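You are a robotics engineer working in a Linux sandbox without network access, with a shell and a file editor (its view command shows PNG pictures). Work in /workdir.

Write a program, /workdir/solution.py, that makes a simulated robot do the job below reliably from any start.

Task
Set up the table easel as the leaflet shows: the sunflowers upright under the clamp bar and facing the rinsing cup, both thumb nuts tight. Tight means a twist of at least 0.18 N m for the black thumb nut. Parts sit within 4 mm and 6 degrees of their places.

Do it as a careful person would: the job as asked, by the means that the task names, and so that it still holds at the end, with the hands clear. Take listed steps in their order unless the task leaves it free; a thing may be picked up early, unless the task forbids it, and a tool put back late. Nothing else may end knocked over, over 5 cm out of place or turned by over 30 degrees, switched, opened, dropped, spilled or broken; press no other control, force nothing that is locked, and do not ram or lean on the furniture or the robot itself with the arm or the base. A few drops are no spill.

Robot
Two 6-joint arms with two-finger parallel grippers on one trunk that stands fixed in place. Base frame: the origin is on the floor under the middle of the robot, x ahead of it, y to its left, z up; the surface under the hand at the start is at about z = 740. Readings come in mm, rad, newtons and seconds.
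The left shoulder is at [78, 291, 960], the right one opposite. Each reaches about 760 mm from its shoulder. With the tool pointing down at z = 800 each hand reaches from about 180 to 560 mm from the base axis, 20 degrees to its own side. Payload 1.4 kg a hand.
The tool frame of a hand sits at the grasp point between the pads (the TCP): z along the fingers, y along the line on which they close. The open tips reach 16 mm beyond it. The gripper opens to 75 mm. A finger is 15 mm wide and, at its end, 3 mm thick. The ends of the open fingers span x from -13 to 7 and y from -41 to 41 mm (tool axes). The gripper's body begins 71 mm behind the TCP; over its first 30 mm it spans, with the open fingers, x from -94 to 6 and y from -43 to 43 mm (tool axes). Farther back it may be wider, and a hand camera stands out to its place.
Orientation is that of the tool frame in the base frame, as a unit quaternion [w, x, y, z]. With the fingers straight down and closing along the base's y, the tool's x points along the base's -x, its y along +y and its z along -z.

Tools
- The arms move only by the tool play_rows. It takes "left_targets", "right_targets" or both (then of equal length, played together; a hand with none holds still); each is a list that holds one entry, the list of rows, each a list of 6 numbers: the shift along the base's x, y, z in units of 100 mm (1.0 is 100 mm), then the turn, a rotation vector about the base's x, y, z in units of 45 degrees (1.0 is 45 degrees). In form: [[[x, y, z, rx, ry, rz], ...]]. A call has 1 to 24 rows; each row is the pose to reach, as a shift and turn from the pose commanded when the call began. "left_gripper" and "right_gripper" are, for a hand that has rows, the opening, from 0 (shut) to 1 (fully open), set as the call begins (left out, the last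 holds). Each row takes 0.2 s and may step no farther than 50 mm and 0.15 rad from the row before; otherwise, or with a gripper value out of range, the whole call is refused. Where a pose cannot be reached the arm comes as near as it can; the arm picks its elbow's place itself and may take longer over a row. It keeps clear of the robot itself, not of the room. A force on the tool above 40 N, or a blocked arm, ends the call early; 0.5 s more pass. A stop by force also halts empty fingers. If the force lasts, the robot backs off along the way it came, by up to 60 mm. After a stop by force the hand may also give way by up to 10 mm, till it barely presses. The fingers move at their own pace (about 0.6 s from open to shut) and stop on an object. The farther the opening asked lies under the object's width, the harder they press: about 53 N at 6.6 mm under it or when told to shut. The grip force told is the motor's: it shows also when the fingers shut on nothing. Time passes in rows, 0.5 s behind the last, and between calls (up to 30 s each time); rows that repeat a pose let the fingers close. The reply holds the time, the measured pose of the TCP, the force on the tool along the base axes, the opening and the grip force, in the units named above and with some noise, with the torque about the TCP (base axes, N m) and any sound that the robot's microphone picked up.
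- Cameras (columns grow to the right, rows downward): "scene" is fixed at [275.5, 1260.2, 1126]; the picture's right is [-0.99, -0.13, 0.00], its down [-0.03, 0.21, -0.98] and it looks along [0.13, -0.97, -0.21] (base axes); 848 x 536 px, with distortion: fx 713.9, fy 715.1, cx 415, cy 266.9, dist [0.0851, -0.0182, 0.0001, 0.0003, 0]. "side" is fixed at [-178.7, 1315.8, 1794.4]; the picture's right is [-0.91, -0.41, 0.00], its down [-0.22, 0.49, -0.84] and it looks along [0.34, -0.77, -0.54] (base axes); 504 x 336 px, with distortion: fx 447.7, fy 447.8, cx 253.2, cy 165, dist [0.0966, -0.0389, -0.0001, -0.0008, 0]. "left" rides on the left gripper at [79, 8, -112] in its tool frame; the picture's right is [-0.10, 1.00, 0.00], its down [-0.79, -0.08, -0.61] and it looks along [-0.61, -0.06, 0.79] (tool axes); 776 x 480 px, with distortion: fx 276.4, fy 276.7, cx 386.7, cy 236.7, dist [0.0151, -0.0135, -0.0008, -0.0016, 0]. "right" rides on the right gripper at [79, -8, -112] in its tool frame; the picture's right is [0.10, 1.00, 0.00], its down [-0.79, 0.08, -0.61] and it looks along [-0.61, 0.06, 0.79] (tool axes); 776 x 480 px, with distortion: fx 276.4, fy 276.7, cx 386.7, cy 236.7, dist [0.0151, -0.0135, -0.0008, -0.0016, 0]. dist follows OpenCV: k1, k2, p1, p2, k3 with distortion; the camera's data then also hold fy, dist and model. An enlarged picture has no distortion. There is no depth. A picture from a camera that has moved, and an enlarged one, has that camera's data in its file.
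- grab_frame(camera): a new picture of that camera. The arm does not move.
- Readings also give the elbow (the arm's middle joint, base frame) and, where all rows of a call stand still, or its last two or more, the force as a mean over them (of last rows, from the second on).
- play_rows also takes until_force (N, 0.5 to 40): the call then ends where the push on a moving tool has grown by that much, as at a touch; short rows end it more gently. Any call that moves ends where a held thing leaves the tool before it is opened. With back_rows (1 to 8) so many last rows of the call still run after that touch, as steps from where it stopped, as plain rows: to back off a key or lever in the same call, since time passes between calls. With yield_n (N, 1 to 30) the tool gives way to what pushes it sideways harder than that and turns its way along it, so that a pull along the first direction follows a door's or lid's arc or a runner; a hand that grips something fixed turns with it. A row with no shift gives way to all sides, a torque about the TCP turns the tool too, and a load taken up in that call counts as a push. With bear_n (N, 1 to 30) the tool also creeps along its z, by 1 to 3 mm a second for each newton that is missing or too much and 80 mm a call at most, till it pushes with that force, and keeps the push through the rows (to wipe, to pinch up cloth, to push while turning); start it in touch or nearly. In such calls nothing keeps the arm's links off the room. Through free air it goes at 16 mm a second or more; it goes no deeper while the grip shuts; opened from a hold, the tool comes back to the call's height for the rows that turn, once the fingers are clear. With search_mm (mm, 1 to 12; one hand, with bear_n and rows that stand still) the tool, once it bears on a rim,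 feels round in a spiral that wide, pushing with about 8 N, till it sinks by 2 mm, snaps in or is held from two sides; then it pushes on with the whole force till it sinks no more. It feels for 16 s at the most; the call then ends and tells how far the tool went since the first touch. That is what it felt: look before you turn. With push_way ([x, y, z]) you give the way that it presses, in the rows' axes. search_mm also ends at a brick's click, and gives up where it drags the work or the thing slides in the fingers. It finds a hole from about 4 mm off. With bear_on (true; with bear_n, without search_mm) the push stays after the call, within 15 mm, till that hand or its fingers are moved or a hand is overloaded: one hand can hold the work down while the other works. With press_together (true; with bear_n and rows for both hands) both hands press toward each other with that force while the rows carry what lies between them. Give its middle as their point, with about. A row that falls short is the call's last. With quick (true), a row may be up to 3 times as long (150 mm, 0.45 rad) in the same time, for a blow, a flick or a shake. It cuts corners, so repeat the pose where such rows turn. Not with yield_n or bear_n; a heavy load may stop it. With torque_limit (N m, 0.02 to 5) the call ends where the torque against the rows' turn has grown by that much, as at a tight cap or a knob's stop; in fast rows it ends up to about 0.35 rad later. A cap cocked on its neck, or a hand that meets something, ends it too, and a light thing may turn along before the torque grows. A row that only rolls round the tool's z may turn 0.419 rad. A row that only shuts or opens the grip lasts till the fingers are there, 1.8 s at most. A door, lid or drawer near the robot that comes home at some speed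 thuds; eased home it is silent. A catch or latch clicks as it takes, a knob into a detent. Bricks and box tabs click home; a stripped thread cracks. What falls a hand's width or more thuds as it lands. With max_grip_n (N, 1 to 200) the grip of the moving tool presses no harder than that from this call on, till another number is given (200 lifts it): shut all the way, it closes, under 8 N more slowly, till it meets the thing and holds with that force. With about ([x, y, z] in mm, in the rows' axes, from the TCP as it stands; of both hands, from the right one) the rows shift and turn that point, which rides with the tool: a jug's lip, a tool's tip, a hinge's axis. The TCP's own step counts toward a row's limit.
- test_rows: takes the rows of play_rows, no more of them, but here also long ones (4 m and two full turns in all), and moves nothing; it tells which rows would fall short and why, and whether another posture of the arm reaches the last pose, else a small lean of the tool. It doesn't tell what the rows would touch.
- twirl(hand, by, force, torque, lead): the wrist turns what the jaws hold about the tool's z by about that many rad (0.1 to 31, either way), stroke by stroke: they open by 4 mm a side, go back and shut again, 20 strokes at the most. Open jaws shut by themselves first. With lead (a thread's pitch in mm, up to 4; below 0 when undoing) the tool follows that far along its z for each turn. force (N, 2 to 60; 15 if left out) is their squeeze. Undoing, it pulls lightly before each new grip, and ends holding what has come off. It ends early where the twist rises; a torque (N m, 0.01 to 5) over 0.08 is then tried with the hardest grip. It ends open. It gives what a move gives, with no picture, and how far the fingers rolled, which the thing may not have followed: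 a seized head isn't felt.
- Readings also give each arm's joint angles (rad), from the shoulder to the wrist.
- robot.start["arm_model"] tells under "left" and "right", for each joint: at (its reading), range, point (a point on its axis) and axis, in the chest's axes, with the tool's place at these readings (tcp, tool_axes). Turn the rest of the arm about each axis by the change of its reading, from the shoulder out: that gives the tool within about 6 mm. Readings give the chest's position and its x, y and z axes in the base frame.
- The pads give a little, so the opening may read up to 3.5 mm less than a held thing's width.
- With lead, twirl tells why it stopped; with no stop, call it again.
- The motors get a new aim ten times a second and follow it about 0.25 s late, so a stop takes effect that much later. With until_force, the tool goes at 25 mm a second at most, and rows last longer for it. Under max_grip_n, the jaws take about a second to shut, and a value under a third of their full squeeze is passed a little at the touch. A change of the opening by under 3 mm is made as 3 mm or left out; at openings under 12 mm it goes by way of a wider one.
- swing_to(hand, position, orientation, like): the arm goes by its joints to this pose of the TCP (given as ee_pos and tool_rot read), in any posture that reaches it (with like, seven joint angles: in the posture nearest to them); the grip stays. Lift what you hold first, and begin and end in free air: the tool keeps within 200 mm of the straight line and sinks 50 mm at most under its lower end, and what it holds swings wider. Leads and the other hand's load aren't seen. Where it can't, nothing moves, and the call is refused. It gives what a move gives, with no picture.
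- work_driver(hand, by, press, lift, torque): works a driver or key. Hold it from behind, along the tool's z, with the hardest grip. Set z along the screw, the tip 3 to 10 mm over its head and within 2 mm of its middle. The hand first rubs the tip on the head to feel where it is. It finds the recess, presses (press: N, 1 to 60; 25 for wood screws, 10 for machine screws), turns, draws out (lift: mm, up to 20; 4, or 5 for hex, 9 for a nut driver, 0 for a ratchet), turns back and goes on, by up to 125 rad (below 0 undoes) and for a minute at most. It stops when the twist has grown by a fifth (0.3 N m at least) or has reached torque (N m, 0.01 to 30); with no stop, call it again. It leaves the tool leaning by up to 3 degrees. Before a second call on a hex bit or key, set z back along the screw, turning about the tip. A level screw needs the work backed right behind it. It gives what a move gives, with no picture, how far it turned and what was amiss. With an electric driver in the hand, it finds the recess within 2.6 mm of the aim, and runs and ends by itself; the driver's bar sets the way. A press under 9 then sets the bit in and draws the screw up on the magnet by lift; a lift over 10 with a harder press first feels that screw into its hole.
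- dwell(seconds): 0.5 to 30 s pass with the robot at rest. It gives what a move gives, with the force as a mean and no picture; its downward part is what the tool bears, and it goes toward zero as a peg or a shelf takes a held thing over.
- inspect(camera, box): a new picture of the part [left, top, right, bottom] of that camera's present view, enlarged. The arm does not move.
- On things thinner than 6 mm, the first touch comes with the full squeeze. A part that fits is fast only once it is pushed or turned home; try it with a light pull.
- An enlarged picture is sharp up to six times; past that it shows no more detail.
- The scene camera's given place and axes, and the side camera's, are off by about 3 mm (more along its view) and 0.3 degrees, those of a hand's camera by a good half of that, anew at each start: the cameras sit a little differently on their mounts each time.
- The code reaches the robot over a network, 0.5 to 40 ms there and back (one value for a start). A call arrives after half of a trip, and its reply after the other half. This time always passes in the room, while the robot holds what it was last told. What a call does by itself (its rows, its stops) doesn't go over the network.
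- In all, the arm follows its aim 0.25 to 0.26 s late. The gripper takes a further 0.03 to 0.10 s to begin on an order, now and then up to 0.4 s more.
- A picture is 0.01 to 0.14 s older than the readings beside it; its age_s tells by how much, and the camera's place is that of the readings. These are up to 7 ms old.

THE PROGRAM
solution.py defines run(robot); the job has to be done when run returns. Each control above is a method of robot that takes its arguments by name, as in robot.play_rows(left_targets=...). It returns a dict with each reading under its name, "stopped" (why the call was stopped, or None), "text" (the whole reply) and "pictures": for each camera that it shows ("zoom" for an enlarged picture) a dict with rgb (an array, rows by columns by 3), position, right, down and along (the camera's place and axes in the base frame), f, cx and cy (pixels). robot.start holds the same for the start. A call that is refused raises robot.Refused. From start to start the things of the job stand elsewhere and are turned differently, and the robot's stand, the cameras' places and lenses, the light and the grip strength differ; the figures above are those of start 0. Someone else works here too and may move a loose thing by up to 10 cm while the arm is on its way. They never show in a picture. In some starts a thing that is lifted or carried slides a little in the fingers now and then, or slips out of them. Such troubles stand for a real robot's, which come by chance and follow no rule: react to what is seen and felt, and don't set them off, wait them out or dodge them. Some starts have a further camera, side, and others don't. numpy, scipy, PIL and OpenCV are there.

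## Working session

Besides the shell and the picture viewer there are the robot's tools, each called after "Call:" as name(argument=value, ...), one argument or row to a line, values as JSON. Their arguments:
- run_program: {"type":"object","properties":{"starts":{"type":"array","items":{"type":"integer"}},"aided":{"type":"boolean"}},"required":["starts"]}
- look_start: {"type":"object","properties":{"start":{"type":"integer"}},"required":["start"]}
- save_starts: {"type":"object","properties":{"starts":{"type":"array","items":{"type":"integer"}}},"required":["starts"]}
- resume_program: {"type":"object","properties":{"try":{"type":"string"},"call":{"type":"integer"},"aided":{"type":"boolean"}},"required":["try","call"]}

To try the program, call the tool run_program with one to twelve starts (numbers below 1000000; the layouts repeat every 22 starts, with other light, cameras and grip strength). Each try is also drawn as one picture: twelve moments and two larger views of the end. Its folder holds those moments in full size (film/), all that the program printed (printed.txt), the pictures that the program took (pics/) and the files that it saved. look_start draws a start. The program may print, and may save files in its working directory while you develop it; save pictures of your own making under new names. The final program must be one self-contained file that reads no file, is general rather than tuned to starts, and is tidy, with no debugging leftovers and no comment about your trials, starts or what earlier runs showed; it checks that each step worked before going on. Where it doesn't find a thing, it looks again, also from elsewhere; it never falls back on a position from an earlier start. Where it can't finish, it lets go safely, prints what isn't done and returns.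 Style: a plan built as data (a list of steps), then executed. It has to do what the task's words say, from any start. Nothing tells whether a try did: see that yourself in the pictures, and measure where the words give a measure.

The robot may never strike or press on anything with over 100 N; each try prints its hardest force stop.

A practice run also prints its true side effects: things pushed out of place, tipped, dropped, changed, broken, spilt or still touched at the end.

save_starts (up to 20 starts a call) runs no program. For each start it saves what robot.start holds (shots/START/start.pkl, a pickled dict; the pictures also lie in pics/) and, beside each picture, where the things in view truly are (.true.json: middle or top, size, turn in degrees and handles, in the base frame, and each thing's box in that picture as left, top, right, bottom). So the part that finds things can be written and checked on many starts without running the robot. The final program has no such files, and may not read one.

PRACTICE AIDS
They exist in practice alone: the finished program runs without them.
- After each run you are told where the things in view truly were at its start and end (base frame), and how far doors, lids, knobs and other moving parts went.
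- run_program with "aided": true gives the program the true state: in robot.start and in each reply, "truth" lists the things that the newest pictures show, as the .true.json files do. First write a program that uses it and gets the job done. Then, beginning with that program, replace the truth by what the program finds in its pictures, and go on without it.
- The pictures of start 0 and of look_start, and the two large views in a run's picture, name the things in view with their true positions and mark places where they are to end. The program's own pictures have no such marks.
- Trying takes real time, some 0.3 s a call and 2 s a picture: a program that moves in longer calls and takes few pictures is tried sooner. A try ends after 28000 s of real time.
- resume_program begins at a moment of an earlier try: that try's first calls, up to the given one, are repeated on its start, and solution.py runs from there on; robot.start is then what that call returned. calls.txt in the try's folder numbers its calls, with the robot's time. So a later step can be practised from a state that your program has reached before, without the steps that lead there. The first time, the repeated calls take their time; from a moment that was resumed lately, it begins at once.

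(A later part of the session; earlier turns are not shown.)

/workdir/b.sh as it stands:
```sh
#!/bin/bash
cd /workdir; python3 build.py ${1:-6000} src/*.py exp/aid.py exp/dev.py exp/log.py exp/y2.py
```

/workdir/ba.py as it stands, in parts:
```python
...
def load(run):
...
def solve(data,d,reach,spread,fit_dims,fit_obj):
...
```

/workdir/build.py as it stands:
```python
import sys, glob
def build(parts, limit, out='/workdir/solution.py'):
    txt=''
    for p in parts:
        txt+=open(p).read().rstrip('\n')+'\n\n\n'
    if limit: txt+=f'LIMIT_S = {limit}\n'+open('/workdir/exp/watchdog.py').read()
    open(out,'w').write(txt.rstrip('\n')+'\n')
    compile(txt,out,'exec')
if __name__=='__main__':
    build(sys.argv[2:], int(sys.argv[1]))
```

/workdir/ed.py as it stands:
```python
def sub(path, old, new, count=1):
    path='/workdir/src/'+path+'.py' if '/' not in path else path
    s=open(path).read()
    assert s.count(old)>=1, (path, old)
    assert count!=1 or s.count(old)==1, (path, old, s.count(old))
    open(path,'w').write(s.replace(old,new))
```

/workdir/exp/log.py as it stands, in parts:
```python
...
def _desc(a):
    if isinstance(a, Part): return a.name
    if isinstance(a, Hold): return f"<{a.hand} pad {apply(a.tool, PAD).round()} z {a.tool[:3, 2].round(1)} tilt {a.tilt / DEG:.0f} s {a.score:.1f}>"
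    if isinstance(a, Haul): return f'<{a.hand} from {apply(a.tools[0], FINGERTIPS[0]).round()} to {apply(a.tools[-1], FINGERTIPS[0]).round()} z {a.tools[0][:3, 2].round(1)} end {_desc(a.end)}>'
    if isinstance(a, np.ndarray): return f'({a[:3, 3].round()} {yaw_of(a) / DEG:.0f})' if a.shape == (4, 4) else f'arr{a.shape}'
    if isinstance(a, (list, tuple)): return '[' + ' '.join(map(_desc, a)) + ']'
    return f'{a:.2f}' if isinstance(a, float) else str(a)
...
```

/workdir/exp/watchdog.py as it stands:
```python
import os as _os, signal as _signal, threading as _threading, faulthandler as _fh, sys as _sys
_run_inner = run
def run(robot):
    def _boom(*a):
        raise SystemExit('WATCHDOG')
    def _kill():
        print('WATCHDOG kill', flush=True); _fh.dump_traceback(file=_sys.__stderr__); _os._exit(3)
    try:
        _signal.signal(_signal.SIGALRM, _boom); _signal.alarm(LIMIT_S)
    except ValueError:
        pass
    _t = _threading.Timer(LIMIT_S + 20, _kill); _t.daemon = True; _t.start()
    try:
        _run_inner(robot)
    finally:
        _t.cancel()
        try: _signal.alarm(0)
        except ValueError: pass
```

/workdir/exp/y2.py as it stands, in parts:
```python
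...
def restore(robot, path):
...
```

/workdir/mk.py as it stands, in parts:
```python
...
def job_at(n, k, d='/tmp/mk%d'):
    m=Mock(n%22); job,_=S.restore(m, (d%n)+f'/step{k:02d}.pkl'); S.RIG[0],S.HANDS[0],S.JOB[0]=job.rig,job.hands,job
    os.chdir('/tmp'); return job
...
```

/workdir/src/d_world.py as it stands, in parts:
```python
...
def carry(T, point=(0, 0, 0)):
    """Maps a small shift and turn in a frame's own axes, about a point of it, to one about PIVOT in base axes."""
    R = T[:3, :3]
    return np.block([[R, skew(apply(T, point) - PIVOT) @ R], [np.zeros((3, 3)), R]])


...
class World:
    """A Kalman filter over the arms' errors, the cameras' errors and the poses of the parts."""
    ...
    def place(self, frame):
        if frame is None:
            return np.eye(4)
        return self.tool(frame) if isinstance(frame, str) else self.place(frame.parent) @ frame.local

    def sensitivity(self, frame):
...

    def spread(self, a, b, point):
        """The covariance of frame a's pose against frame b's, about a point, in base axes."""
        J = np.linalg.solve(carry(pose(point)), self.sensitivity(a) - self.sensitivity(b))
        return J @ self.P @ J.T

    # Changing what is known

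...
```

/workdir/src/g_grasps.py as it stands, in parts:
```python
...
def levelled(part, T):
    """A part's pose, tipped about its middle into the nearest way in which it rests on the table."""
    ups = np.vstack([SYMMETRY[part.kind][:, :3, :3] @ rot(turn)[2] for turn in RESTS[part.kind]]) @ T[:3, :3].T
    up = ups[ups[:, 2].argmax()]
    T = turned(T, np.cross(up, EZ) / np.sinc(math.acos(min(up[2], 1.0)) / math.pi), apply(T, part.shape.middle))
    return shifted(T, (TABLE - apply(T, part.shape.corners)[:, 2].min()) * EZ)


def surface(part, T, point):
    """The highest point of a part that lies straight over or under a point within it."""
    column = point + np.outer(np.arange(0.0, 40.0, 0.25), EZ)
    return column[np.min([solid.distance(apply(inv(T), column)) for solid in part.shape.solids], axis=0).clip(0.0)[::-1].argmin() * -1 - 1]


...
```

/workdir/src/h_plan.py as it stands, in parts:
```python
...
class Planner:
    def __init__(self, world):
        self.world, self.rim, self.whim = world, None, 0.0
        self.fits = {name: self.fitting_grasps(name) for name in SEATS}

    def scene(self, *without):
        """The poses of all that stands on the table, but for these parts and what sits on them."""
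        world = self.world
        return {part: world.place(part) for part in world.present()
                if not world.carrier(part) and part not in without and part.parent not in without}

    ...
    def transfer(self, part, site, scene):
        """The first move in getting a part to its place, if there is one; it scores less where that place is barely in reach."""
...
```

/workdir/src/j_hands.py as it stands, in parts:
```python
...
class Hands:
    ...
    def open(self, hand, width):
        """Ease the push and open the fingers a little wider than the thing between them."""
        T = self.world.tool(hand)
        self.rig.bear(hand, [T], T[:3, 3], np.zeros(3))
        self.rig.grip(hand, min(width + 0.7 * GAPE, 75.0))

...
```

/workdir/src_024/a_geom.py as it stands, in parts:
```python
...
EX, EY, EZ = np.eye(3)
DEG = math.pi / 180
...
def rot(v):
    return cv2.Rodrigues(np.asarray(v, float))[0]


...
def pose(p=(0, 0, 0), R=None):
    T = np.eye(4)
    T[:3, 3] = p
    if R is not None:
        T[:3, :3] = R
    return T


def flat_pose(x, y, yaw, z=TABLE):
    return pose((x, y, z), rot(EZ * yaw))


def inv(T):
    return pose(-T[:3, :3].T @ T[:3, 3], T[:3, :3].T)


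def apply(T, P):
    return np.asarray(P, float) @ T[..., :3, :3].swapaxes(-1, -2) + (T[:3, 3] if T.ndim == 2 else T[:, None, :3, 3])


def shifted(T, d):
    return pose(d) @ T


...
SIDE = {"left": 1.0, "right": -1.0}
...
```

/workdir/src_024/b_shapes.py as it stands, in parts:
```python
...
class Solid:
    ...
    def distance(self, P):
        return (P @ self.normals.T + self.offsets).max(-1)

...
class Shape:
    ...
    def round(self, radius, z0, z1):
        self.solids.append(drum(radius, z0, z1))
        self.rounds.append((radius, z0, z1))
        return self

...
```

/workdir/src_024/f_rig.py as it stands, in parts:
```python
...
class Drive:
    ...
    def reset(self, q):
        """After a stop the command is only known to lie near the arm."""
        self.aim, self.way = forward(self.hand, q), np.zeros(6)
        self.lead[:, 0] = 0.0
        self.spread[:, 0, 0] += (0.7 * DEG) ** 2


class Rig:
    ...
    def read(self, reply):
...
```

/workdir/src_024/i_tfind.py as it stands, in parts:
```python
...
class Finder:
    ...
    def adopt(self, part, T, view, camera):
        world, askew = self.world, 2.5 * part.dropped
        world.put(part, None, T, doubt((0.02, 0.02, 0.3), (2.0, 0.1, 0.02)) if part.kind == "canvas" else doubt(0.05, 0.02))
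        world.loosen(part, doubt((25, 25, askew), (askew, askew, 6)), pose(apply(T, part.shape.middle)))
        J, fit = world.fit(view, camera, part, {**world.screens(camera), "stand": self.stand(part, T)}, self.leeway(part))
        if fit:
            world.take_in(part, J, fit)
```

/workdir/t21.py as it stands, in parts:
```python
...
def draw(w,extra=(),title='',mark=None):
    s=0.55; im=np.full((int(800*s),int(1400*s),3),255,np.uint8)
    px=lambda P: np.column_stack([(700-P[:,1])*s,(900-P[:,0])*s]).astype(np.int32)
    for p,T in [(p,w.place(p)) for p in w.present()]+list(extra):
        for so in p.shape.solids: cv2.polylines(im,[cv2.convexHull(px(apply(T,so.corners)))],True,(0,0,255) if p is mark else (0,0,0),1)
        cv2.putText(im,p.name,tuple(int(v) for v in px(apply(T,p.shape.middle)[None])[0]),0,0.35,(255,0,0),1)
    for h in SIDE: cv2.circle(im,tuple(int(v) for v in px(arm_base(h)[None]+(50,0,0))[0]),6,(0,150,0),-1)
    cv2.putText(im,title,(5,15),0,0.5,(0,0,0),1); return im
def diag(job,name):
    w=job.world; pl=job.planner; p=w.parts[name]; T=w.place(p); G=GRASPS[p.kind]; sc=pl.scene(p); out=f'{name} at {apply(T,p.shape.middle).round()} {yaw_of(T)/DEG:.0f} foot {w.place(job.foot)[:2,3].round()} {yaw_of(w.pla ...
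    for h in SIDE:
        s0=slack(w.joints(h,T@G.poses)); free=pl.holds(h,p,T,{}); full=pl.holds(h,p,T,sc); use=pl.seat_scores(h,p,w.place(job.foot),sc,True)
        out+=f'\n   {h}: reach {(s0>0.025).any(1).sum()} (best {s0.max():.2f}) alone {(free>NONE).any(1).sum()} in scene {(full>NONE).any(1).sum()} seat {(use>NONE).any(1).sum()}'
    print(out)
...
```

```bash
cd /workdir; cat > /tmp/e.py <<'EOF'
from ed import sub
sub('g_grasps', '''    """The highest point of a part that lies straight over or under a point within it."""
    column = point + np.outer(np.arange(0.0, 40.0, 0.25), EZ)
    return column[np.min([solid.distance(apply(inv(T), column)) for solid in part.shape.solids], axis=0).clip(0.0)[::-1].argmin() * -1 - 1]
''', '''    """The point on a part's top that lies straight over a point within it."""
    column = point + np.outer(np.arange(40.0, 0.0, -0.25), EZ)
    inside = np.any([solid.distance(apply(inv(T), column)) < 0.1 for solid in part.shape.solids], axis=0)
    return column[inside.argmax()]
''')
sub('d_world', '''    def spread(self, a, b, point):
        """The covariance of frame a's pose against frame b's, about a point, in base axes."""
        J = np.linalg.solve(carry(pose(point)), self.sensitivity(a) - self.sensitivity(b))
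        return J @ self.P @ J.T

''', '')
EOF
PYTHONPATH=/workdir python3 /tmp/e.py
cat >> exp/dev.py <<'EOF'
def _spread(self, a, b, point):
    J = np.linalg.solve(carry(pose(point)), self.sensitivity(a) - self.sensitivity(b))
    return J @ self.P @ J.T
World.spread = _spread
EOF
./b.sh 11000; cat > t40.py <<'EOF'
from t21 import *
job=job_at(30,5,'/workdir/runs/024_start%d'); w=job.world; p=w.parts['ledge']; pl=job.planner
job.foot.local=flat_pose(359,90,102*DEG)
R=rot(EZ*57*DEG)@rot(-EX*24*DEG); T=pose(R=R); T=shifted(T,np.array([544,-181,762.])-apply(T,p.shape.middle)); p.local=T; p.dropped=True
print(apply(T,p.shape.corners)[:,2].min(), levelled(p,T).round(3))
diag(job,'ledge'); t=time.time()
m=pl.transfer(p,w.place(job.foot),pl.scene(p)); print(time.time()-t, m and (type(m).__name__, m.score, S._desc(m)))
cv2.imwrite('/workdir/v.png',draw(w,mark=p,extra=[(p,m.end)] if isinstance(m,Haul) else []))
EOF
export OMP_NUM_THREADS=1 OPENBLAS_NUM_THREADS=1; timeout 300 python3 t40.py
```

```text
739.9554929737511 [[   0.55   -0.84    0.    534.77]
 [   0.84    0.55    0.   -175.01]
 [  -0.     -0.      1.    740.  ]
 [   0.      0.      0.      1.  ]]
ledge at [ 544. -181.  762.] 57 foot [359.  90.] 102
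   left: reach 1 (best 0.04) alone 0 in scene 0 seat 10
   right: reach 55 (best 0.83) alone 0 in scene 0 seat 10
0.6836833953857422 ('Haul', np.float64(-9.382133617019637), '<right from [ 595. -114.  788.] to [622.  34. 788.] z [ 0.7  0.2 -0.7] end ([578. -39. 740.] 72)>')
```

```bash
cd /workdir; cat exp/y2.py; cat b.sh build.py; grep -n "## saved" runs/024_start30/log.txt; sed -n 178,190p runs/024_start30/calls.txt | cut -c1-160
```

```text
import sys, traceback, os
RESUME = {}
UNTIL = None
def snapshot(job, name, k):
    parts = job.rig, job.eyes, job.finder
    robot, views, reply = job.rig.robot, job.eyes.views, job.rig.reply
    job.rig.robot, job.eyes.views = None, []
    job.rig.reply = {a: b for a, b in reply.items() if a not in ('pictures', 'truth')}
    w = job.world
    d = dict(k=k, n=robot.n, world={a: b for a, b in w.__dict__.items() if a not in ('parts', 'lens')},
             lens={c: {a: b for a, b in v.__dict__.items() if a not in ('rgb', 'smooth')} for c, v in w.lens.items()},
             parts={c: {**{a: b for a, b in p.__dict__.items() if a not in ('shape', 'parent')}, 'parent': ('P', p.parent.name) if isinstance(p.parent, Part) else p.parent} for c, p in w.parts.items()},
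             drives={h: dict(v.__dict__) for h, v in job.rig.drives.items()}, rim=job.planner.rim, patches=job.finder.patches,
             grips={h: tuple(v) for h, v in job.hands.grips.items()}, reply=job.rig.reply)
    pickle.dump(d, open(name + '.pkl', 'wb')); print(f'## saved {name} at call {robot.n}')
    job.rig.robot, job.eyes.views, job.rig.reply = robot, views, reply
def restore(robot, path):
    d = pickle.load(open(path, 'rb'))
    class First: start = pickle.load(open('/workdir/shots/0/start.pkl', 'rb'))
    job = Job(First); w = job.world; job.rig.robot = Spy(robot, d['n']); job.rig.reply = d['reply']
    w.__dict__.update(d['world']); w.lens = {}
    for c, v in d['lens'].items(): w.lens[c] = View.__new__(View); w.lens[c].__dict__.update(v)
    job.eyes.fixed = [c for c in ('scene', 'side') if c in w.lens]
    for c, v in d['parts'].items():
        w.parts[c].__dict__.update(v)
        if isinstance(v['parent'], tuple): w.parts[c].parent = w.parts[v['parent'][1]]
    for h, v in d['drives'].items(): job.rig.drives[h].__dict__.update(v)
    job.planner.rim, job.finder.patches, job.hands.grips = d['rim'], d['patches'], {h: Hold(*v) for h, v in d['grips'].items()}
    if type(robot).__name__ == 'Mock': robot.adopt(job.rig)
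    return job, d['k']
_bring = Hands.bring
def _bring_and_save(self, hand):
    _bring(self, hand); snapshot(JOB[0], 'over_' + self.world.held(hand).name, JOB[1])
Hands.bring = _bring_and_save
JOB = [None, 0]
def run(robot):
    out = sys.stdout; sys.stdout = open('log.txt', 'w', buffering=1); last = 'done'
    path = open('/workdir/resume.txt').read().strip() if 'arm_model' not in robot.start or robot.start['time'] > 0.5 else None
    try:
        if not path and int(robot.start['pictures']['scene']['rgb'][::50, ::50].sum()) % 2 and type(robot).__name__ != 'Mock':
            robot.start['pictures'].pop('side', None)
        job, first = restore(robot, path) if path else (Job(Spy(robot)), 0)
        last += '' if 'side' in job.world.lens else ' (no side)'
        RIG[0], HANDS[0], JOB[0] = job.rig, job.hands, job
        for k, step in list(enumerate(PLAN))[first:]:
            if UNTIL and step.part == UNTIL: break
            JOB[1] = k; print('=====', stamp(), step.text)
            if not job.carry_out(step): last = 'GAVE UP: ' + step.text; break
            snapshot(job, f'step{k:02d}', k + 1)
    except BaseException:
        traceback.print_exc(file=sys.stdout); last = 'CRASH: ' + traceback.format_exc().strip().split('\n')[-1]
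    sys.stdout = out
    setbacks = [l.strip()[-75:] for l in open('log.txt') if any(l.startswith(s.text + ':') for s in PLAN) or l.startswith(('make ', 'let go'))]
    print(last, '|', len(setbacks), 'setbacks', setbacks[:2])
#!/bin/bash
cd /workdir; python3 build.py ${1:-6000} src/*.py exp/aid.py exp/dev.py exp/log.py exp/y2.py
import sys, glob
def build(parts, limit, out='/workdir/solution.py'):
    txt=''
    for p in parts:
        txt+=open(p).read().rstrip('\n')+'\n\n\n'
    if limit: txt+=f'LIMIT_S = {limit}\n'+open('/workdir/exp/watchdog.py').read()
    open(out,'w').write(txt.rstrip('\n')+'\n')
    compile(txt,out,'exec')
if __name__=='__main__':
    build(sys.argv[2:], int(sys.argv[1]))
56:## saved step00 at call 21
59:## saved step01 at call 21
62:## saved step02 at call 21
81:## saved over_post1 at call 40
107:## saved step03 at call 60
127:## saved over_post2 at call 81
156:## saved step04 at call 106
177:## saved step05 at call 126
178 234.3 s inspect
179 234.4 s inspect
180 237.4 s play_rows
181 239.3 s play_rows
182 240.5 s play_rows
183 240.5 s grab_frame
184 240.5 s grab_frame
185 240.5 s grab_frame
186 240.6 s grab_frame
187 246.1 s inspect
188 246.3 s inspect
189 246.5 s inspect
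190 246.7 s grab_frame
```

```bash
cd /workdir; python3 - <<'EOF'
s=open('exp/y2.py').read()
s=s.replace('''def restore(robot, path):
    d = pickle.load(open(path, 'rb'))
''','''def restore(robot, path):
    path, _, lost = path.partition('+')
    d = pickle.load(open(path, 'rb'))
''')
s=s.replace('''    if type(robot).__name__ == 'Mock': robot.adopt(job.rig)
    return job''','''    if type(robot).__name__ == 'Mock': robot.adopt(job.rig)
    if lost:
        job.rig.read(robot.start); p = w.parts[lost]; p.last = np.array([520., -200, 1000])
        p.rest, p.local, p.parent, p.sure, p.dropped = p.local, None, None, False, True
        for h in SIDE: job.rig.drives[h].reset(w.q[h])
    return job''')
s=s.replace("UNTIL = None","UNTIL = open('/workdir/until.txt').read().strip() if os.path.exists('/workdir/until.txt') else None")
open('exp/y2.py','w').write(s)
EOF
./b.sh 5000; echo "/workdir/runs/024_start30/step05.pkl+ledge" > resume.txt; echo canvas > until.txt; sed -n 178,244p runs/024_start30/log.txt | grep -v " see " | cut -c1-170
```

```text
===== [126 182s 648r] slide the ledge down the uprights
[126 182s 649r] grasp ledge <right pad [  0. -11.  12.] z [ 0.  0. -1.] tilt 0 s -0.4>
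     DOUBT 130 ledge 0.13/28 -> 0.32/47 False moved 0.0
[130 190s 666r] lose ledge
slide the ledge down the uprights: the ledge is not where it was expected
[130 190s 666r] recover 0
   scanned: foot[384,95,760]102 leaflet[784,-99,872]-91 canvas[582,-307,811]-92 block[582,-307,749]-92 ledge[402,-238,753]-78 post1[372,31,873]102 post2[347,148,873]101 c
[135 190s 683r] grasp ledge <right pad [  0. -11.  12.] z [ 0.  0. -1.] tilt 0 s -0.4>
     settle 0.54 
     grip 0 -> 49.7 56.3N t 200.1
   shut 49.7 56.3
   inhand [ 0.26 -0.09  0.79] [-0.34  0.35  0.11] foot [358.97  90.1 ] 102.2 h -30.9 d [-329.79   20.34] r [  -0.65    0.7
[145 202s 707r] put_down right ([ 410. -175.  740.] 62)
   inhand [ 0.26 -0.12  0.83] [-0.26  0.36  0.09] foot [358.9   90.05] 102.2 h -26.8 d [-269.74    7.29] r [  0.27  -0.04 
     settle 1.25 h -61.9 d [-268.77    6.32] r [ -0.15  -0.04 -39.96] F [ 1.   1.4 -1.1] M [-0.02  0.04 -0.01]
     bear 2 0N h -63.4 d [-269.17    7.41] r [  0.1    0.1  -39.87] F [-3.7  0.4  1.7] M [-0.18  0.11 -0.13]
     bear 2 0N h -64.0 d [-269.28    7.49] r [  0.3    0.26 -39.88] F [-4.7 -0.3  1.8] M [-0.13  0.13 -0.06]
     bear 2 1N h -63.8 d [-269.22    7.27] r [  0.25   0.22 -39.87] F [2.4 2.6 4.2] M [-0.09  0.26 -0.08]
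     bear 2 1N h -63.8 d [-269.28    7.26] r [  0.26   0.21 -39.89] F [-1.3  1.   3.5] M [-0.15  0.17 -0.09]
     bear 2 1N h -63.8 d [-269.28    7.26] r [  0.26   0.21 -39.89] F [-0.4  1.2  4.9] M [-0.05  0.2  -0.09]
     bear 2 1N h -63.8 d [-269.28    7.27] r [  0.26   0.21 -39.89] F [-0.5  1.4  4.2] M [-0.04  0.19 -0.09]
     bear 2 1N h -63.8 d [-269.28    7.27] r [  0.26   0.21 -39.89] F [-2.  -0.1  4.1] M [-0.03  0.09 -0.08]
     bear 2 1N h -63.8 d [-269.28    7.27] r [  0.26   0.21 -39.89] F [-0.8  0.9  5. ] M [-0.02  0.16 -0.04]
     bear 2 1N h -63.8 d [-269.29    7.27] r [  0.26   0.21 -39.89] F [-1.4  1.2  3.8] M [-0.02  0.06 -0.09]
     bear 2 1N h -63.8 d [-269.36    7.26] r [  0.26   0.21 -39.91] F [-0.8  0.8  3.9] M [-0.01  0.12 -0.08]
[161 220s 755r] release right None
     bear 1 -0N h -64.1 d [-269.43    7.5 ] r [  0.31   0.23 -39.9 ] F [-0.4  0.1  1.2] M [-0.1   0.13 -0.04]
     grip 64 -> 63.7 0.2N t 221.8
[166 223s 763r] grasp ledge <right pad [-96. -11.  15.] z [ 0.7  0.  -0.7] tilt 0 s -0.8>
     settle 0.62 
     grip 0 -> 49.7 56.2N t 232.8
   shut 49.7 56.2
   inhand [ 0.18  0.01 -0.51] [ 0.02  0.01 -0.18] foot [358.84  89.68] 102.1 h -33.8 d [-271.02   12.53] r [  0.92   1.74 
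[179 234s 790r] bring right
  [181] play_rows stopped: stopped in row 5 (right hand): the held thing left the tool; the commanded pose is now the measured one
```

Call:
resume_program(
  try="024_start30",
  call=182,
)

```text
start 30: the program ran to its end; ended at 364 s after 150 calls; force stops 0; side effects: none; picture: runs/025_start30/film.png
truly, at the start (base frame, mm): easel foot middle [536.0, -32.0, 760.0], turned 77.0 degrees; easel upright middle [449.0, 125.0, 747.0], turned -90.0 degrees; easel upright middle [445.0, 187.0, 747.0], turned -82.0 degrees; easel ledge middle [339.0, -190.0, 753.0], turned -77.0 degrees; sunflower canvas middle [575.0, -308.0, 811.0], turned -92.0 degrees; dark clamp bar middle [377.0, -444.0, 749.0], turned -59.0 degrees; easel head bar middle [505.0, 453.0, 747.0], turned 29.0 degrees; rinsing cup middle [636.0, 223.0, 765.0], turned 164.0 degrees; black thumb nut middle [432.0, 359.0, 747.0], turned -6.0 degrees; black thumb nut middle [334.0, 322.0, 747.0], turned 107.0 degrees; canvas block middle [575.0, -308.0, 749.0], turned -92.0 degrees
truly, at the end (base frame, mm): easel foot middle [376.0, 93.0, 760.0], turned 102.0 degrees; easel upright middle [339.0, 147.0, 874.0], turned -78.0 degrees; easel upright middle [365.0, 29.0, 874.0], turned -78.0 degrees; easel ledge middle [362.0, 90.0, 819.0], turned 102.0 degrees; sunflower canvas middle [578.0, -309.0, 811.0], turned -92.0 degrees; dark clamp bar middle [377.0, -444.0, 749.0], turned -59.0 degrees; easel head bar middle [505.0, 453.0, 747.0], turned 29.0 degrees; rinsing cup middle [636.0, 223.0, 765.0], turned 164.0 degrees; black thumb nut middle [432.0, 359.0, 747.0], turned -6.0 degrees; black thumb nut middle [334.0, 322.0, 747.0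], turned 107.0 degrees; canvas block middle [577.0, -309.0, 749.0], turned -92.0 degrees; leaflet middle [778.0, -99.0, 873.0], turned -91.0 degrees
done | 1 setbacks ['slide the ledge down the uprights: the canvas has been moved']
```

```bash
cd /workdir; rm -f until.txt; grep -v "  bear " runs/025_start30/log.txt | cut -c1-175 | head -110
```

```text
===== [126 240s 148r] slide the ledge down the uprights
     see 130 left head:0.90 nut2:0.92
     see 130 right foot:0.93 head:0.65 leaflet:0.71 canvas:0.65 cup:0.84 nut2:0.75
     see 130 scene foot:0.87 post1:0.65 post2:0.64 block:0.80 clamp:0.91 head:0.80 leaflet:0.54 canvas:0.70 cup:0.90 nut1:0.61 nut2:0.69
     see 130 side foot:0.72 post2:0.69 block:0.55 clamp:0.69 head:0.61 leaflet:0.97 canvas:0.94 cup:0.75 nut2:0.64
   scanned: foot[384,95,760]102 leaflet[785,-100,872]-91 canvas[583,-308,811]-92 block[582,-308,749]-92 ledge:? post1[373,31,873]102 post2[347,148,873]101 clamp[384,-443,749]-
     see 139 left foot:0.93 post1:0.85 post2:0.94 block:0.55 head:1.00 leaflet:1.00 canvas:0.96 cup:0.87
     see 139 right foot:0.96 post1:0.82 post2:0.79 block:0.83 head:0.89 leaflet:1.00 canvas:0.93 cup:0.86 nut2:0.84
     see 139 scene foot:0.89 post1:0.64 post2:0.62 block:0.82 clamp:0.90 head:0.80 leaflet:0.58 canvas:0.61 cup:0.87 nut1:0.61 nut2:0.55
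     see 139 side foot:0.77 post1:0.67 post2:0.72 block:0.53 clamp:0.69 head:0.59 leaflet:0.96 canvas:0.96 cup:0.75 nut1:0.69 nut2:0.64
   scanned: foot[384,94,760]102 leaflet[784,-100,872]-91 canvas[583,-309,811]-92 block[582,-309,749]-92 ledge:? post1[372,30,873]102 post2[347,147,873]101 clamp[384,-444,749]-
     see 148 left foot:0.99 head:0.64 leaflet:0.91 cup:0.87 nut2:0.93
     see 148 right foot:1.00 block:0.77 clamp:0.97 leaflet:0.96 canvas:0.64 cup:0.92
     see 148 scene foot:0.88 post1:0.65 post2:0.69 block:0.82 clamp:0.90 head:0.80 leaflet:0.58 canvas:0.60 cup:0.84 nut1:0.55 nut2:0.81
     see 148 side foot:0.79 post1:0.67 post2:0.71 block:0.52 clamp:0.70 head:0.60 leaflet:0.97 canvas:0.95 cup:0.75 nut1:0.70 nut2:0.64
   scanned: foot[384,94,760]102 leaflet[784,-100,872]-91 canvas[583,-309,811]-92 block[582,-308,749]-92 ledge:? post1[372,30,873]102 post2[347,148,873]101 clamp[383,-443,749]-
     see 157 left foot:1.00 post1:0.88 block:0.70 clamp:0.87 leaflet:0.82 canvas:0.99 cup:0.90
     see 157 right foot:0.99 post1:0.93 post2:0.81 block:0.80 head:0.85 leaflet:1.00 canvas:0.96 cup:0.77 nut1:0.91
     see 157 scene foot:0.88 post1:0.64 post2:0.69 block:0.85 clamp:0.89 head:0.80 leaflet:0.57 canvas:0.79 cup:0.88 nut1:0.55 nut2:0.64
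     see 157 side foot:0.76 post1:0.65 post2:0.70 block:0.54 clamp:0.69 head:0.56 leaflet:0.98 canvas:0.92 cup:0.71 nut1:0.70 nut2:0.64
     see 160 left ledge:0.89
     see 160 right ledge:1.00
     see 160 scene ledge:0.84
     see 160 side ledge:0.82
   scanned: foot[385,94,760]102 leaflet[786,-101,872]-91 canvas[584,-309,811]-92 block[583,-309,749]-92 ledge[546,-182,761]57 post1[373,29,873]102 post2[348,147,874]101 clamp[
[160 266s 189r] haul <right from [ 597. -115.  787.] to [623.  33. 787.] z [ 0.7  0.2 -0.7] end ([579. -39. 740.] 72)>
     see 162 right ledge:0.96 block:0.87 leaflet:1.00 canvas:1.00 cup:0.95
     see 163 scene foot:0.94 post1:1.00 ledge:0.99 block:0.31 clamp:1.00 head:1.00 leaflet:0.68 canvas:0.19 cup:0.94
     settle 1.17 
[168 280s 199r] lose ledge
     see 173 left foot:1.00 post1:0.96 block:0.94 clamp:0.87 leaflet:0.78 canvas:0.82 cup:0.90
     see 173 right leaflet:1.00 cup:0.93
     see 173 scene foot:0.89 post1:0.65 post2:0.71 block:0.83 clamp:0.91 head:0.80 leaflet:0.58 canvas:0.54 cup:0.92 nut1:0.67
     see 173 side foot:0.77 post1:0.71 post2:0.74 block:0.64 clamp:0.70 head:0.62 leaflet:0.97 canvas:0.96 cup:0.81
     see 174 left ledge:0.94
     see 174 right ledge:1.00
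     see 174 scene ledge:0.90
     see 174 side ledge:0.86
   scanned: foot[385,94,760]102 leaflet[786,-101,872]-91 canvas[584,-309,811]-92 block[583,-309,749]-92 ledge[579,-58,753]77 post1[374,30,873]102 post2[348,148,874]101 clamp[3
[174 282s 209r] grasp ledge <right pad [  0. -11.  15.] z [ 0.6  0.  -0.8] tilt 0 s -0.6>
     see 177 right foot:0.96 post1:0.95 post2:0.89 ledge:1.00 head:0.77 leaflet:0.25 cup:0.92 nut1:0.69
     see 178 scene foot:0.95 ledge:0.99 block:0.17 head:0.99 leaflet:0.71 canvas:0.14 cup:1.00
[178 289s 213r] lose canvas
slide the ledge down the uprights: the canvas has been moved
[178 289s 213r] recover 0
     see 182 left foot:1.00 post1:0.98 ledge:0.90 block:0.90 clamp:0.94 leaflet:0.88 cup:0.87
     see 182 right foot:0.95 post1:0.95 post2:0.95 ledge:1.00 head:0.70 leaflet:0.23 cup:0.94 nut1:0.63
     see 182 scene foot:0.87 post1:0.65 post2:0.69 ledge:0.92 block:0.70 clamp:0.89 head:0.80 leaflet:0.57 cup:0.48 nut1:0.61
     see 182 side foot:0.83 post1:0.73 post2:0.67 ledge:0.72 block:0.50 clamp:0.69 head:0.56 leaflet:0.97 cup:0.81 nut2:0.64
     see 183 left canvas:1.00 block:0.95
     see 183 right 
     see 183 scene canvas:0.85 block:0.91
     see 183 side canvas:0.95 block:0.54
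   scanned: foot[386,94,760]102 leaflet[786,-101,872]-91 canvas[585,-310,811]-92 block[585,-309,749]-92 ledge[579,-59,753]77 post1[374,30,873]102 post2[349,148,874]101 clamp[3
[184 292s 218r] grasp ledge <right pad [  0. -11.  15.] z [ 0.6  0.  -0.8] tilt 0 s -0.6>
     see 187 right foot:0.95 post1:0.96 post2:0.95 ledge:1.00 head:0.76 leaflet:0.29 cup:0.97 nut1:0.79
     see 188 scene foot:0.96 ledge:0.99 block:1.00 head:0.99 leaflet:0.74 canvas:0.95 cup:0.94
     see 190 right foot:0.98 post1:1.00 post2:0.95 ledge:1.00 head:0.81 leaflet:0.83 cup:0.95 nut1:0.70
     settle 1.06 
     grip 0 -> 49.4 55.4N t 299.4
   shut 49.4 55.4
     see 196 right foot:0.98 post1:0.90 post2:0.96 ledge:1.00 head:0.83 leaflet:0.30 cup:0.87 nut1:0.76
     see 197 scene foot:0.97 post1:0.98 ledge:0.97 block:0.99 head:0.96 leaflet:0.95 canvas:0.93 cup:1.00 nut2:0.78
   inhand [ 2.6   0.15 -0.1 ] [ 0.05  0.4  -0.12] foot [360.97  88.38] 102.0 h -37.4 d [-185.81 -166.88] r [  1.52   0.65 
[197 301s 228r] put_down right ([ 411. -174.  740.] 57)
     see 200 right foot:0.88 post1:0.76 post2:0.65 ledge:1.00 block:0.98 leaflet:0.40 canvas:0.98 cup:0.70
     see 201 scene foot:0.94 post1:0.86 post2:0.85 ledge:0.97 block:0.99 clamp:1.00 head:1.00 leaflet:0.83 canvas:0.96 cup:0.98 nut1:0.97 nut2:0.88
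   inhand [2.38 0.1  0.19] [ 0.02  0.31 -0.05] foot [360.85  88.18] 102.0 h -21.8 d [-267.32    6.46] r [ -0.46   0.29 
     settle 1.38 h -62.5 d [-266.69    6.59] r [  0.39   0.26 -44.95] F [-0.7 -0.1  1. ] M [-0.06  0.08  0.04]
[204 308s 235r] release right None
     grip 64 -> 63.4 0.0N t 309.4
     see 208 right foot:0.93 post1:0.96 post2:0.65 ledge:1.00 block:0.98 leaflet:0.53 canvas:1.00 cup:0.80
     see 209 scene foot:0.97 post1:0.79 post2:0.89 ledge:1.00 block:0.99 clamp:1.00 leaflet:0.56 canvas:0.89 cup:0.95 nut1:0.98 nut2:0.88
[209 311s 239r] grasp ledge <right pad [-86. -11.  15.] z [ 0.7  0.  -0.7] tilt 0 s -0.7>
     see 211 right foot:0.93 ledge:1.00 block:0.98 head:1.00 leaflet:0.86 canvas:1.00 cup:1.00
     see 212 scene foot:0.99 post2:0.79 ledge:0.99 block:0.99 clamp:0.99 leaflet:0.67 canvas:0.91 cup:0.92 nut1:0.98
     see 214 right foot:0.96 ledge:0.99 block:0.98 leaflet:0.77 canvas:1.00 cup:0.67
     settle 0.84 
     grip 0 -> 49.7 56.0N t 317.1
   shut 49.7 56.0
     see 219 right foot:0.97 ledge:0.99 block:0.98 leaflet:0.48 canvas:1.00
     see 220 scene foot:0.96 post2:0.89 ledge:0.99 block:0.99 clamp:1.00 leaflet:0.68 canvas:0.92 cup:0.98 nut1:0.96
   inhand [-0.19  0.01  0.09] [0.46 0.31 0.19] foot [360.55  87.73] 102.0 h -34.4 d [-266.44   13.05] r [  1.66   1.23 
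[220 319s 249r] bring right
[222 325s 256r] station left ledge arr(3, 6)
     see 224 scene post1:0.90 post2:0.83 ledge:0.98
     see 225 left foot:1.00 post1:0.94 post2:0.89 ledge:1.00 block:0.96 leaflet:0.39 canvas:0.96
     see 226 right post1:0.96 post2:0.92 ledge:1.00 head:0.95 nut1:0.94 nut2:0.87
     see 227 side post1:0.83 post2:1.00 ledge:0.97
   inhand [ 0.26 -0.04 -0.33] [0.22 3.98 0.25] foot [361.02  87.87] 101.7 h 219.9 d [-5.26 -0.25] r [ 0.9   4.07 -0.14]
## saved over_ledge at call 227
[227 327s 261r] align right ledge 196.60 2.50
     see 229 scene post1:0.92 post2:0.85 ledge:0.98
     see 230 left foot:1.00 post1:0.96 post2:0.89 ledge:1.00 block:0.94 canvas:0.95
     see 231 right post1:0.87 ledge:0.97 head:0.95 nut1:0.89 nut2:0.84
     see 232 side post1:0.93 post2:1.00 ledge:0.97
   inhand [ 0.2  -0.03 -0.34] [0.22 3.95 0.21] foot [360.95  87.63] 101.8 h 201.4 d [-0.9   0.98] r [0.33 0.49 0.1 ] F 
     settle 2.19 h 197.4 d [ 0.21 -0.48] r [ 0.28  0.14 -0.12] F [ 1.4  1.1 -0.8] M [-0.22  0.    0.02]
[233 330s 266r] sink right ledge 199.60 10.00
[233 330s 266r] sink right ledge 191.60 2.50
[235 331s 268r] align right ledge 174.00 0.50
     see 237 scene post1:0.83 post2:0.70 ledge:0.97
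     see 238 left foot:1.00 post1:1.00 ledge:1.00 block:0.95 cup:0.91
     see 239 right foot:1.00 post1:1.00 ledge:1.00 head:0.97 nut1:0.90 nut2:0.84
     see 240 side post1:1.00 post2:1.00 ledge:0.99 nut1:0.82 nut2:0.97
   inhand [ 0.4  -0.03 -0.48] [0.23 3.91 0.2 ] foot [360.7   87.48] 101.9 h 179.4 d [-1.33 -0.33] r [-0.09  0.03 -0.17]
     settle 0.46 h 177.1 d [-0.38  0.2 ] r [ 0.    0.05 -0.03] F [-4.  -1.5 -4.4] M [-0.15 -0.04 -0.04]
[243 335s 273r] sink right ledge 177.00 10.00
[243 335s 273r] sink right ledge 169.00 2.50
[246 339s 279r] sink right ledge 0 10.00
```

```bash
cd /workdir; cat src/i_sight.py src/c_view.py
```

```text
# ---------------------------------------------------------------- keeping an eye on the parts

Verdict = namedtuple("Verdict", "best found clear")


def tally(fits):
    """The numbers of edges that were found and that were expected."""
    return sum(fit.found * fit.expected for fit in fits), sum(fit.expected for fit in fits)


def verdict(parts, results):
    """How well pictures back some parts: the best share of their edges, their number, and whether they fix them every way."""
    pictures = [[result[part.name] for part in parts if part.name in result] for result in results]
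    fits = [fit for some in pictures for fit in some]
    if not fits:
        return Verdict(1.0, 0.0, True)
    found, expected = tally(fits)
    hit, whole = sum(fit.support for fit in fits) + np.diag(doubt(1.0, 1.0) ** -2)
    weakest = np.linalg.eigvals(np.linalg.solve(whole, hit)).real.min()
    return Verdict(max(np.divide(*tally(some)) for some in pictures if some), found, found > 0.78 * expected and weakest > 0.3)


def around(point, radius):
    return np.asarray(point) + radius * np.vstack([np.eye(3), -np.eye(3)])


def aimed(eyes, target):
    """Camera poses [eye, roll] that show the target above the fingers."""
    along = unit(target - eyes)
    right = unit(np.cross(along, EZ) + 1e-6)
    C = np.tile(np.eye(4), (len(eyes), 1, 1))
    C[:, :3] = np.stack([right, np.cross(along, right), along, eyes], -1)
    rolls = [pose(R=rot(EZ * roll) @ rot(EY * pan) @ rot(-EX * dip))
             for roll in np.arange(12) * math.pi / 6 for pan, dip in ((0, 0.25), (0, 0.5), (0.5, 0.25), (-0.5, 0.25))]
    return C[:, None] @ np.array(rolls)


class Eyes:
    def __init__(self, rig):
        self.rig, self.world = rig, rig.world
        self.fixed = [camera for camera in ("scene", "side") if camera in self.world.lens]
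        self.views = []

    def preview(self, camera, points, parts, q=None):
        """The box to enlarge around the points, and the edges of the parts that it should show."""
        world, lens = self.world, self.world.lens[camera]
        C = world.camera(camera) if q is None else world.tool(camera, q) @ world.mount[camera]
        box = lens.box(apply(inv(C), points))
        if box is None:
            return None, []
        view, screens = lens.enlarged(box), world.screens(camera, q)
        return box, [Edges(view, C, part.shape, world.place(part), besides(screens, part)) for part in parts]

    def watch(self, parts, cameras, points=None):
        """Look at the parts and refine their poses; returns those that should have shown and did not."""
        world, before, fits = self.world, self.world.remember(), []
        self.views = []
        if points is None:
            points = np.vstack([around(apply(world.place(p), p.shape.middle), p.shape.radius + 25) for p in parts])
        for camera in cameras:
            box, edges = self.preview(camera, points, [p for part in parts for p in world.assembly(part)])
            if any(len(e) >= 14 for e in edges):
                self.views.append((self.rig.picture(camera, box), camera))
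                fits.append(world.see(*self.views[-1]))
                for name, fit in fits[-1].items():
                    part = world.parts[name]
                    part.misses = part.misses + 1 if fit.found < 0.3 and part not in parts else 0
        verdicts = self.reconsider(parts, [verdict(world.assembly(part), fits) for part in parts], before)
        return [part for part, v in zip(parts, verdicts) if v.best < SEEN or not part.sure]

    def reconsider(self, parts, verdicts, before):
        """Go through the last pictures again, both ways, with more leeway for the parts that they do not clearly back."""
        world = self.world
        for size, way in ((4.0, 1), (4.0, -1), (10.0, 1), (10.0, -1)):
            doubtful = [(part, v) for part, v in zip(parts, verdicts) if not v.clear]
            if not doubtful:
                break
            kept = world.remember()
            world.recall(before)
            for part, _ in doubtful:
                self.widen(part, size)
            order = np.argsort(-sum(np.array(self.backing(part)) for part, _ in doubtful))
            fits = [world.see(*self.views[k]) for k in order[::way]]
            second = [verdict(world.assembly(part), fits) for part in parts]
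            if sum(v.found for v in second) > sum(v.found for v in verdicts) + sum(2.0 + 0.05 * v.found for _, v in doubtful):
                verdicts = second
            else:
                world.recall(kept)
        return verdicts

    def widen(self, part, size):
        """Allow that a part has moved by about `size` in the ways that are open to it."""
        world = self.world
        if isinstance(part.parent, str):
            world.loosen(part, doubt((size, 0.3, size), (0.5, 1.5 * size, 0.5)), world.tool(part.parent) @ pose(PAD))
            world.mistrust(part.parent, 4.0 * WOBBLE)
        elif part.parent:
            world.loosen(part, doubt((size if part.kind == "canvas" else 0.3, 0.3, size), (1.0, 1.0, 0.3)))
            self.widen(part.parent, size / 2)
        else:
            world.sway(size / 8 * (part.kind == "foot"))
            world.loosen(part, doubt((size, size, 0), (0, 0, size / 2)), pose(apply(world.place(part), part.shape.middle)))

    def backing(self, part):
        """For each of the last pictures: how many of the part's edges it shows, if it shows most of them."""
        pictures = [[self.world.fit(view, camera, p)[1] for p in self.world.assembly(part)] for view, camera in self.views]
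        return [tally([fit for fit in fits if fit and fit.found > 0.7])[0] for fits in pictures]

    def accept(self, part):
        """Refine a part from the last pictures, the clearest first, if they back its pose."""
        backing = self.backing(part)
        if max(backing, default=0.0) < 5:
            return False
        for k in np.argsort(backing)[::-1]:
            self.world.see(*self.views[k], [part])
        return True

    def information(self, camera, points, held, bases, q=None):
        """What a picture would tell of the held part's pose against the bases', about the middle of the points."""
        doubts, edges = [], self.preview(camera, points, [held] + bases, q)[1]
        for group in (slice(0, 1), slice(1, None)):
            H = np.diag(doubt(10.0, 10.0) ** -2)
            for part, e in list(zip([held] + bases, edges))[group]:
                lever = apply(self.world.place(part), part.shape.middle) - points.mean(0)
                G = np.hstack([e.gradient[:, :3], e.gradient[:, 3:] + np.cross(lever, e.gradient[:, :3])])
                H = H + G.T @ (G * (e.share / e.noise ** 2)[:, None])
            doubts.append(np.linalg.inv(H))
        return np.linalg.inv(sum(doubts) + np.diag(doubt(0.1, 0.05) ** 2))

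    def viewpoints(self, hand, target, distances, heights, keep_clear=()):
        """Postures, the easiest for each place, in which a hand's camera faces a target."""
        world = self.world
        eyes = np.array([target + d * np.array([math.cos(a) * math.cos(e), math.sin(a) * math.cos(e), math.sin(e)])
                         for d in distances for e in np.array(heights) * DEG for a in np.arange(18) * math.pi / 9])
        q = world.joints(hand, aimed(eyes, target) @ inv(world.mount[hand]))
        scores = np.minimum(slack(q), 0.25) - 0.02 * np.linalg.norm((q - world.q[hand]) * JOINT_COST, axis=-1)
        q = q[np.arange(len(q))[:, None], np.argsort(-scores, axis=1)[:, :3]].reshape(-1, 6)
        space = Space(world, hand, world.opening[hand])
        covers = [space.other] + [world.balls(OTHER[hand], posture) for posture in keep_clear]
        space.other = tuple(np.concatenate(column) for column in zip(*covers))
        good = slack(q) > 0.08
        if good.any():
            good[good] = space.clearance(q[good]) > 28
        good = good.reshape(-1, 3)
        return q.reshape(-1, 3, 6)[good.any(1), good.argmax(1)[good.any(1)]]

    def best_viewpoints(self, hand, points, held, bases, keep_clear):
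        """Postures for the free hand from which it sees best how the held part stands to the bases."""
        q = self.viewpoints(hand, points.mean(0), (230, 330), (0, 20, 45), keep_clear)
        known = sum(self.information(camera, points, held, bases) for camera in self.fixed + [OTHER[hand]]) / 2
        weights = np.array([1.0, 1.0, 0.3, 600.0, 600.0, 0.0 if held.kind in ("nut", "cup") else 3000.0])
        q = q[::1 + len(q) // 40]
        errors = [np.diag(np.linalg.inv(known + self.information(hand, points, held, bases, posture))) @ weights for posture in q]
        return q[np.argsort(errors)[:3]]
# ---------------------------------------------------------------- pictures

Fit = namedtuple("Fit", "error information pull found expected support")


class View:
    """One picture with its lens; points are given in the camera's axes."""

    def __init__(self, picture):
        axes = np.column_stack([picture["right"], picture["down"], picture["along"]])
        u, _, vt = np.linalg.svd(axes)
        self.given = pose(picture["position"], u @ vt)
        self.f = np.array([picture["f"], picture.get("fy", picture["f"])], float)
        self.centre = np.array([picture["cx"], picture["cy"]], float)
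        self.dist = np.asarray(picture.get("dist", np.zeros(5)), float)
        self.rgb = np.ascontiguousarray(picture["rgb"], np.uint8)
        self.size = np.array(self.rgb.shape[1::-1])
        self.smooth = cv2.GaussianBlur(self.rgb.astype(np.float32), (0, 0), 0.8)

    def project(self, P):
        z = np.maximum(P[..., 2], 1.0)
        x, y = np.clip(P[..., 0] / z, -2.2, 2.2), np.clip(P[..., 1] / z, -2.2, 2.2)
        k1, k2, p1, p2, k3 = self.dist
        r2 = np.minimum(x * x + y * y, 3.6)
        k = 1 + r2 * (k1 + r2 * (k2 + r2 * k3))
        u = x * k + 2 * p1 * x * y + p2 * (r2 + 2 * x * x)
        v = y * k + 2 * p2 * x * y + p1 * (r2 + 2 * y * y)
        return np.stack([u, v], -1) * self.f + self.centre

    def rays(self, uv):
        K = np.array([[self.f[0], 0, self.centre[0]], [0, self.f[1], self.centre[1]], [0, 0, 1]])
        xy = cv2.undistortPoints(np.asarray(uv, float).reshape(-1, 1, 2), K, self.dist)[:, 0]
        return np.column_stack([xy, np.ones(len(xy))])

    def shows(self, P, border=4):
        uv = self.project(P)
        return (P[..., 2] > 15) & (uv > border).all(-1) & (uv < self.size - 1 - border).all(-1)

    def box(self, P):
        """The part of the picture that takes in the points, or None if they lie outside it."""
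        if not self.shows(P, -20).any():
            return None
        uv = np.clip(self.project(P[P[:, 2] > 15]), 0, self.size)
        lo, hi = uv.min(0), uv.max(0)
        size = self.size * np.clip(((hi - lo) / self.size).max(), 1 / 6, 1.0)
        corner = np.clip((lo + hi - size) / 2, 0, self.size - size)
        return [int(v) for v in np.r_[corner, corner + size]]

    def enlarged(self, box):
        """The lens of an enlarged picture of this box, without its pixels."""
        view, zoom = copy.copy(self), self.size[0] / (box[2] - box[0])
        view.f, view.centre = self.f * zoom, (self.centre - box[:2]) * zoom
        return view

    def colours(self, uv):
        uv = uv.astype(np.float32)
        return cv2.remap(self.smooth, uv[..., 0], uv[..., 1], cv2.INTER_LINEAR, borderMode=cv2.BORDER_REPLICATE)


def redness(rgb):
    return np.log((rgb[..., 0] + 6.0) / (rgb[..., 1] + 6.0))


def hidden(eye, P, bodies):
    """Which points lie behind any of the bodies, each given as (solid, pose, margin)."""
    out = np.zeros(len(P), bool)
    if not len(P):
        return out
    sight = unit(P - eye)
    for solid, T, grow in bodies:
        c = apply(T, solid.middle) - eye
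        near = (c @ c - (sight @ c) ** 2 < (solid.radius + abs(grow)) ** 2) & ~out
        if near.any():
            back = inv(T)
            out[near] = solid.hides(apply(back, eye), apply(back, P[near]), grow)
    return out


class Edges:
    """The edge points of a part that a picture should show."""

    def __init__(self, view, camera, shape, T, bodies):
        eye = camera[:3, 3]
        rows, f1, f2 = shape.edges(apply(inv(T), eye))
        W = apply(T, rows[:, :3])
        W[np.abs(W[:, 2] - TABLE) < 0.45, 2] += 0.3
        P = apply(inv(camera), W)
        turn = camera[:3, :3].T @ T[:3, :3]
        uv = view.project(P)
        along = view.project(P + 0.5 * rows[:, 3:6] @ turn.T) - uv
        length = np.linalg.norm(along, axis=1) + 1e-9
        scale = view.f[0] / np.maximum(P[:, 2], 1.0)
        grazing = (rows[:, 12] == OUTER) & (np.minimum(f1, f2) > 0) & (np.minimum(f1, f2) < 0.08)
        keep = view.shows(P) & (length > 0.12 * scale) & ~grazing
        keep[keep] = ~hidden(eye, W[keep], bodies + [(solid, T, -0.6) for solid in shape.solids])
        cells = np.column_stack([rows[:, 13], uv // 4])[keep]
        index = np.flatnonzero(keep)[np.sort(np.unique(cells, axis=0, return_index=True)[1])]
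        rows, f1, f2, P = rows[index], f1[index], f2[index], P[index]
        self.view, self.wooden, self.edge = view, rows[:, 2] < shape.wood_below, rows[:, 13].astype(int)
        self.uv, self.along, self.scale = uv[index], along[index] / length[index, None], scale[index]
        self.normal = np.column_stack([self.along[:, 1], -self.along[:, 0]])
        outward = view.project(P + 0.3 * (rows[:, 6:9] + rows[:, 9:12]) @ turn.T) - self.uv
        self.normal *= np.where((outward * self.normal).sum(1) < 0, -1.0, 1.0)[:, None]
        self.outline = (rows[:, 12] == OUTER) & (np.minimum(f1, f2) < 0)
        self.inner = rows[:, 12] == RIM
        n = self.normal * view.f / P[:, 2:]
        g = np.column_stack([n, -(n * P[:, :2]).sum(1) / P[:, 2]]) @ camera[:3, :3].T
        self.gradient = np.hstack([g, np.cross(W[index] - apply(T, shape.middle), g)])
        self.noise = np.hypot(0.35, 0.17 * self.scale)
        count = np.bincount(self.edge)[self.edge] if len(index) else np.zeros(0)
        self.share = 1.0 / (1.0 + count / 4.0)

    def __len__(self):
        return len(self.uv)

    def nearest(self, reach):
        """For each point and each whole offset across its edge: the offset and worth of the nearest real edge."""
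        steps = np.arange(-reach - 4, reach + 5)
        uv = self.uv[:, None] + steps[:, None] * self.normal[:, None]
        rgb = sum(self.view.colours(uv + k * self.along[:, None]) for k in (-2, 0, 2)) / 3
        change = rgb[:, 4:-2] - rgb[:, 2:-4]
        tone = change.mean(-1)
        size = np.sqrt(tone ** 2 + 6.0 * ((change - tone[..., None]) ** 2).mean(-1))
        a, b, c = size[:, :-2], size[:, 1:-1], size[:, 2:]
        strength = b / (rgb[:, 4:-4].mean(-1) + 25.0)
        worth = (b >= a) & (b > c) & (strength > 0.028) & (b > 0.35 * maximum_filter1d(b, 9, axis=1))
        worth = worth * strength / (strength + 0.05)
        if self.wooden.any():
            red = redness(rgb)
            inside, outside = red[:, 1:-7], red[:, 7:-1]
            wooden = np.where(self.outline[:, None], inside, np.minimum(inside, outside))
            wooden = np.where(self.inner[:, None], np.maximum(inside, outside), wooden)
            worth[self.wooden] *= np.clip((wooden[self.wooden] + 0.02) / 0.12, 0.0, 1.0)
        worth[worth < 0.15] = 0.0
        place = steps[4:-4] + np.clip(0.5 * (a - c) / np.minimum(a - 2 * b + c, -1e-9), -0.5, 0.5)
        index = np.arange(2 * reach + 1)
        below = np.maximum.accumulate(np.where(worth > 0, index, -1000), axis=1)
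        above = np.minimum.accumulate(np.where(worth > 0, index, 1000)[:, ::-1], axis=1)[:, ::-1]
        pick = np.clip(np.where(index - below <= above - index, below, above), 0, 2 * reach)
        return np.take_along_axis(place, pick, 1), np.take_along_axis(worth, pick, 1)


def align(view, camera, shape, T, spread, bodies):
    """Fit a part's edges to a picture, from a pose T whose error (about its middle) has covariance `spread`.

    Returns the pose's error, the information that the picture holds on it, the share and the number of the
    expected edges that were found, and what the found ones and all of them would tell of the pose.
    """
    middle = apply(T, shape.middle)
    stiff = np.linalg.inv(spread + np.diag([1e-4] * 3 + [1e-8] * 3))
    x, around, rng = np.zeros(6), spread, np.random.default_rng(0)
    for stage in range(5):
        edges = Edges(view, camera, shape, shifted(turned(T, x[3:], middle), x[:3]), bodies)
        if len(edges) < 10:
            return None
        G, each = edges.gradient, np.arange(len(edges))
        doubt = np.percentile(np.sqrt(np.maximum(((G @ around) * G).sum(1), 0)), 85)
        reach = int(np.clip(3 * doubt + 3 * edges.noise.max(), 4, 90))
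        place, worth = edges.nearest(reach)
        moves = np.zeros((1, 6))
        if doubt > 1.0:
            draws = rng.standard_normal((int(np.clip(14 * doubt, 16, 160)), 6))
            moves = np.vstack([moves, 1.2 * draws @ np.linalg.cholesky(around + 1e-10 * np.eye(6)).T])
        pairs = (G[:, :, None] * G[:, None, :]).reshape(-1, 36)
        for width in (0.5, 0.35, 0.2, 0.1, 0.05, 0.0, 0.0, 0.0) if doubt > 1.0 else (0.0,) * 4:
            at = moves @ G.T
            column = np.clip(np.rint(at).astype(int) + reach, 0, 2 * reach)
            found, soft = place[each, column], np.maximum(edges.noise, 0.4 * width * doubt)
            agree = worth[each, column] / (1 + ((found - at) / (2.5 * soft)) ** 2) ** 2
            weight = agree * edges.share / soft ** 2
            H, b = (weight @ pairs).reshape(-1, 6, 6), (weight * found) @ G
            moves = np.linalg.solve(H + stiff, (b - stiff @ x)[..., None])[..., 0]
        total = x + moves
        best = np.argmax(agree @ np.sqrt(edges.share) * 1.5 - 0.5 * ((total @ stiff) * total).sum(1))
        pull = b[best] + H[best] @ x
        x, moved = total[best], np.abs(moves[best] @ G.T).max()
        around = spread * (0.15 if moved > 12 and stage < 2 else 0.0) + np.linalg.inv(H[best] + stiff)
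        if moved < 0.7:
            break
    hit = (worth[each, column[best]] > 0) & (np.abs(found[best] - at[best]) < 3.0 * edges.noise)
    weights = np.sqrt(edges.share)
    support = (np.array([hit, np.ones(len(hit))]) * edges.share / edges.noise ** 2 @ pairs).reshape(2, 6, 6)
    return Fit(x, H[best], pull, float(hit @ weights / weights.sum()), float(weights.sum()), support)
```

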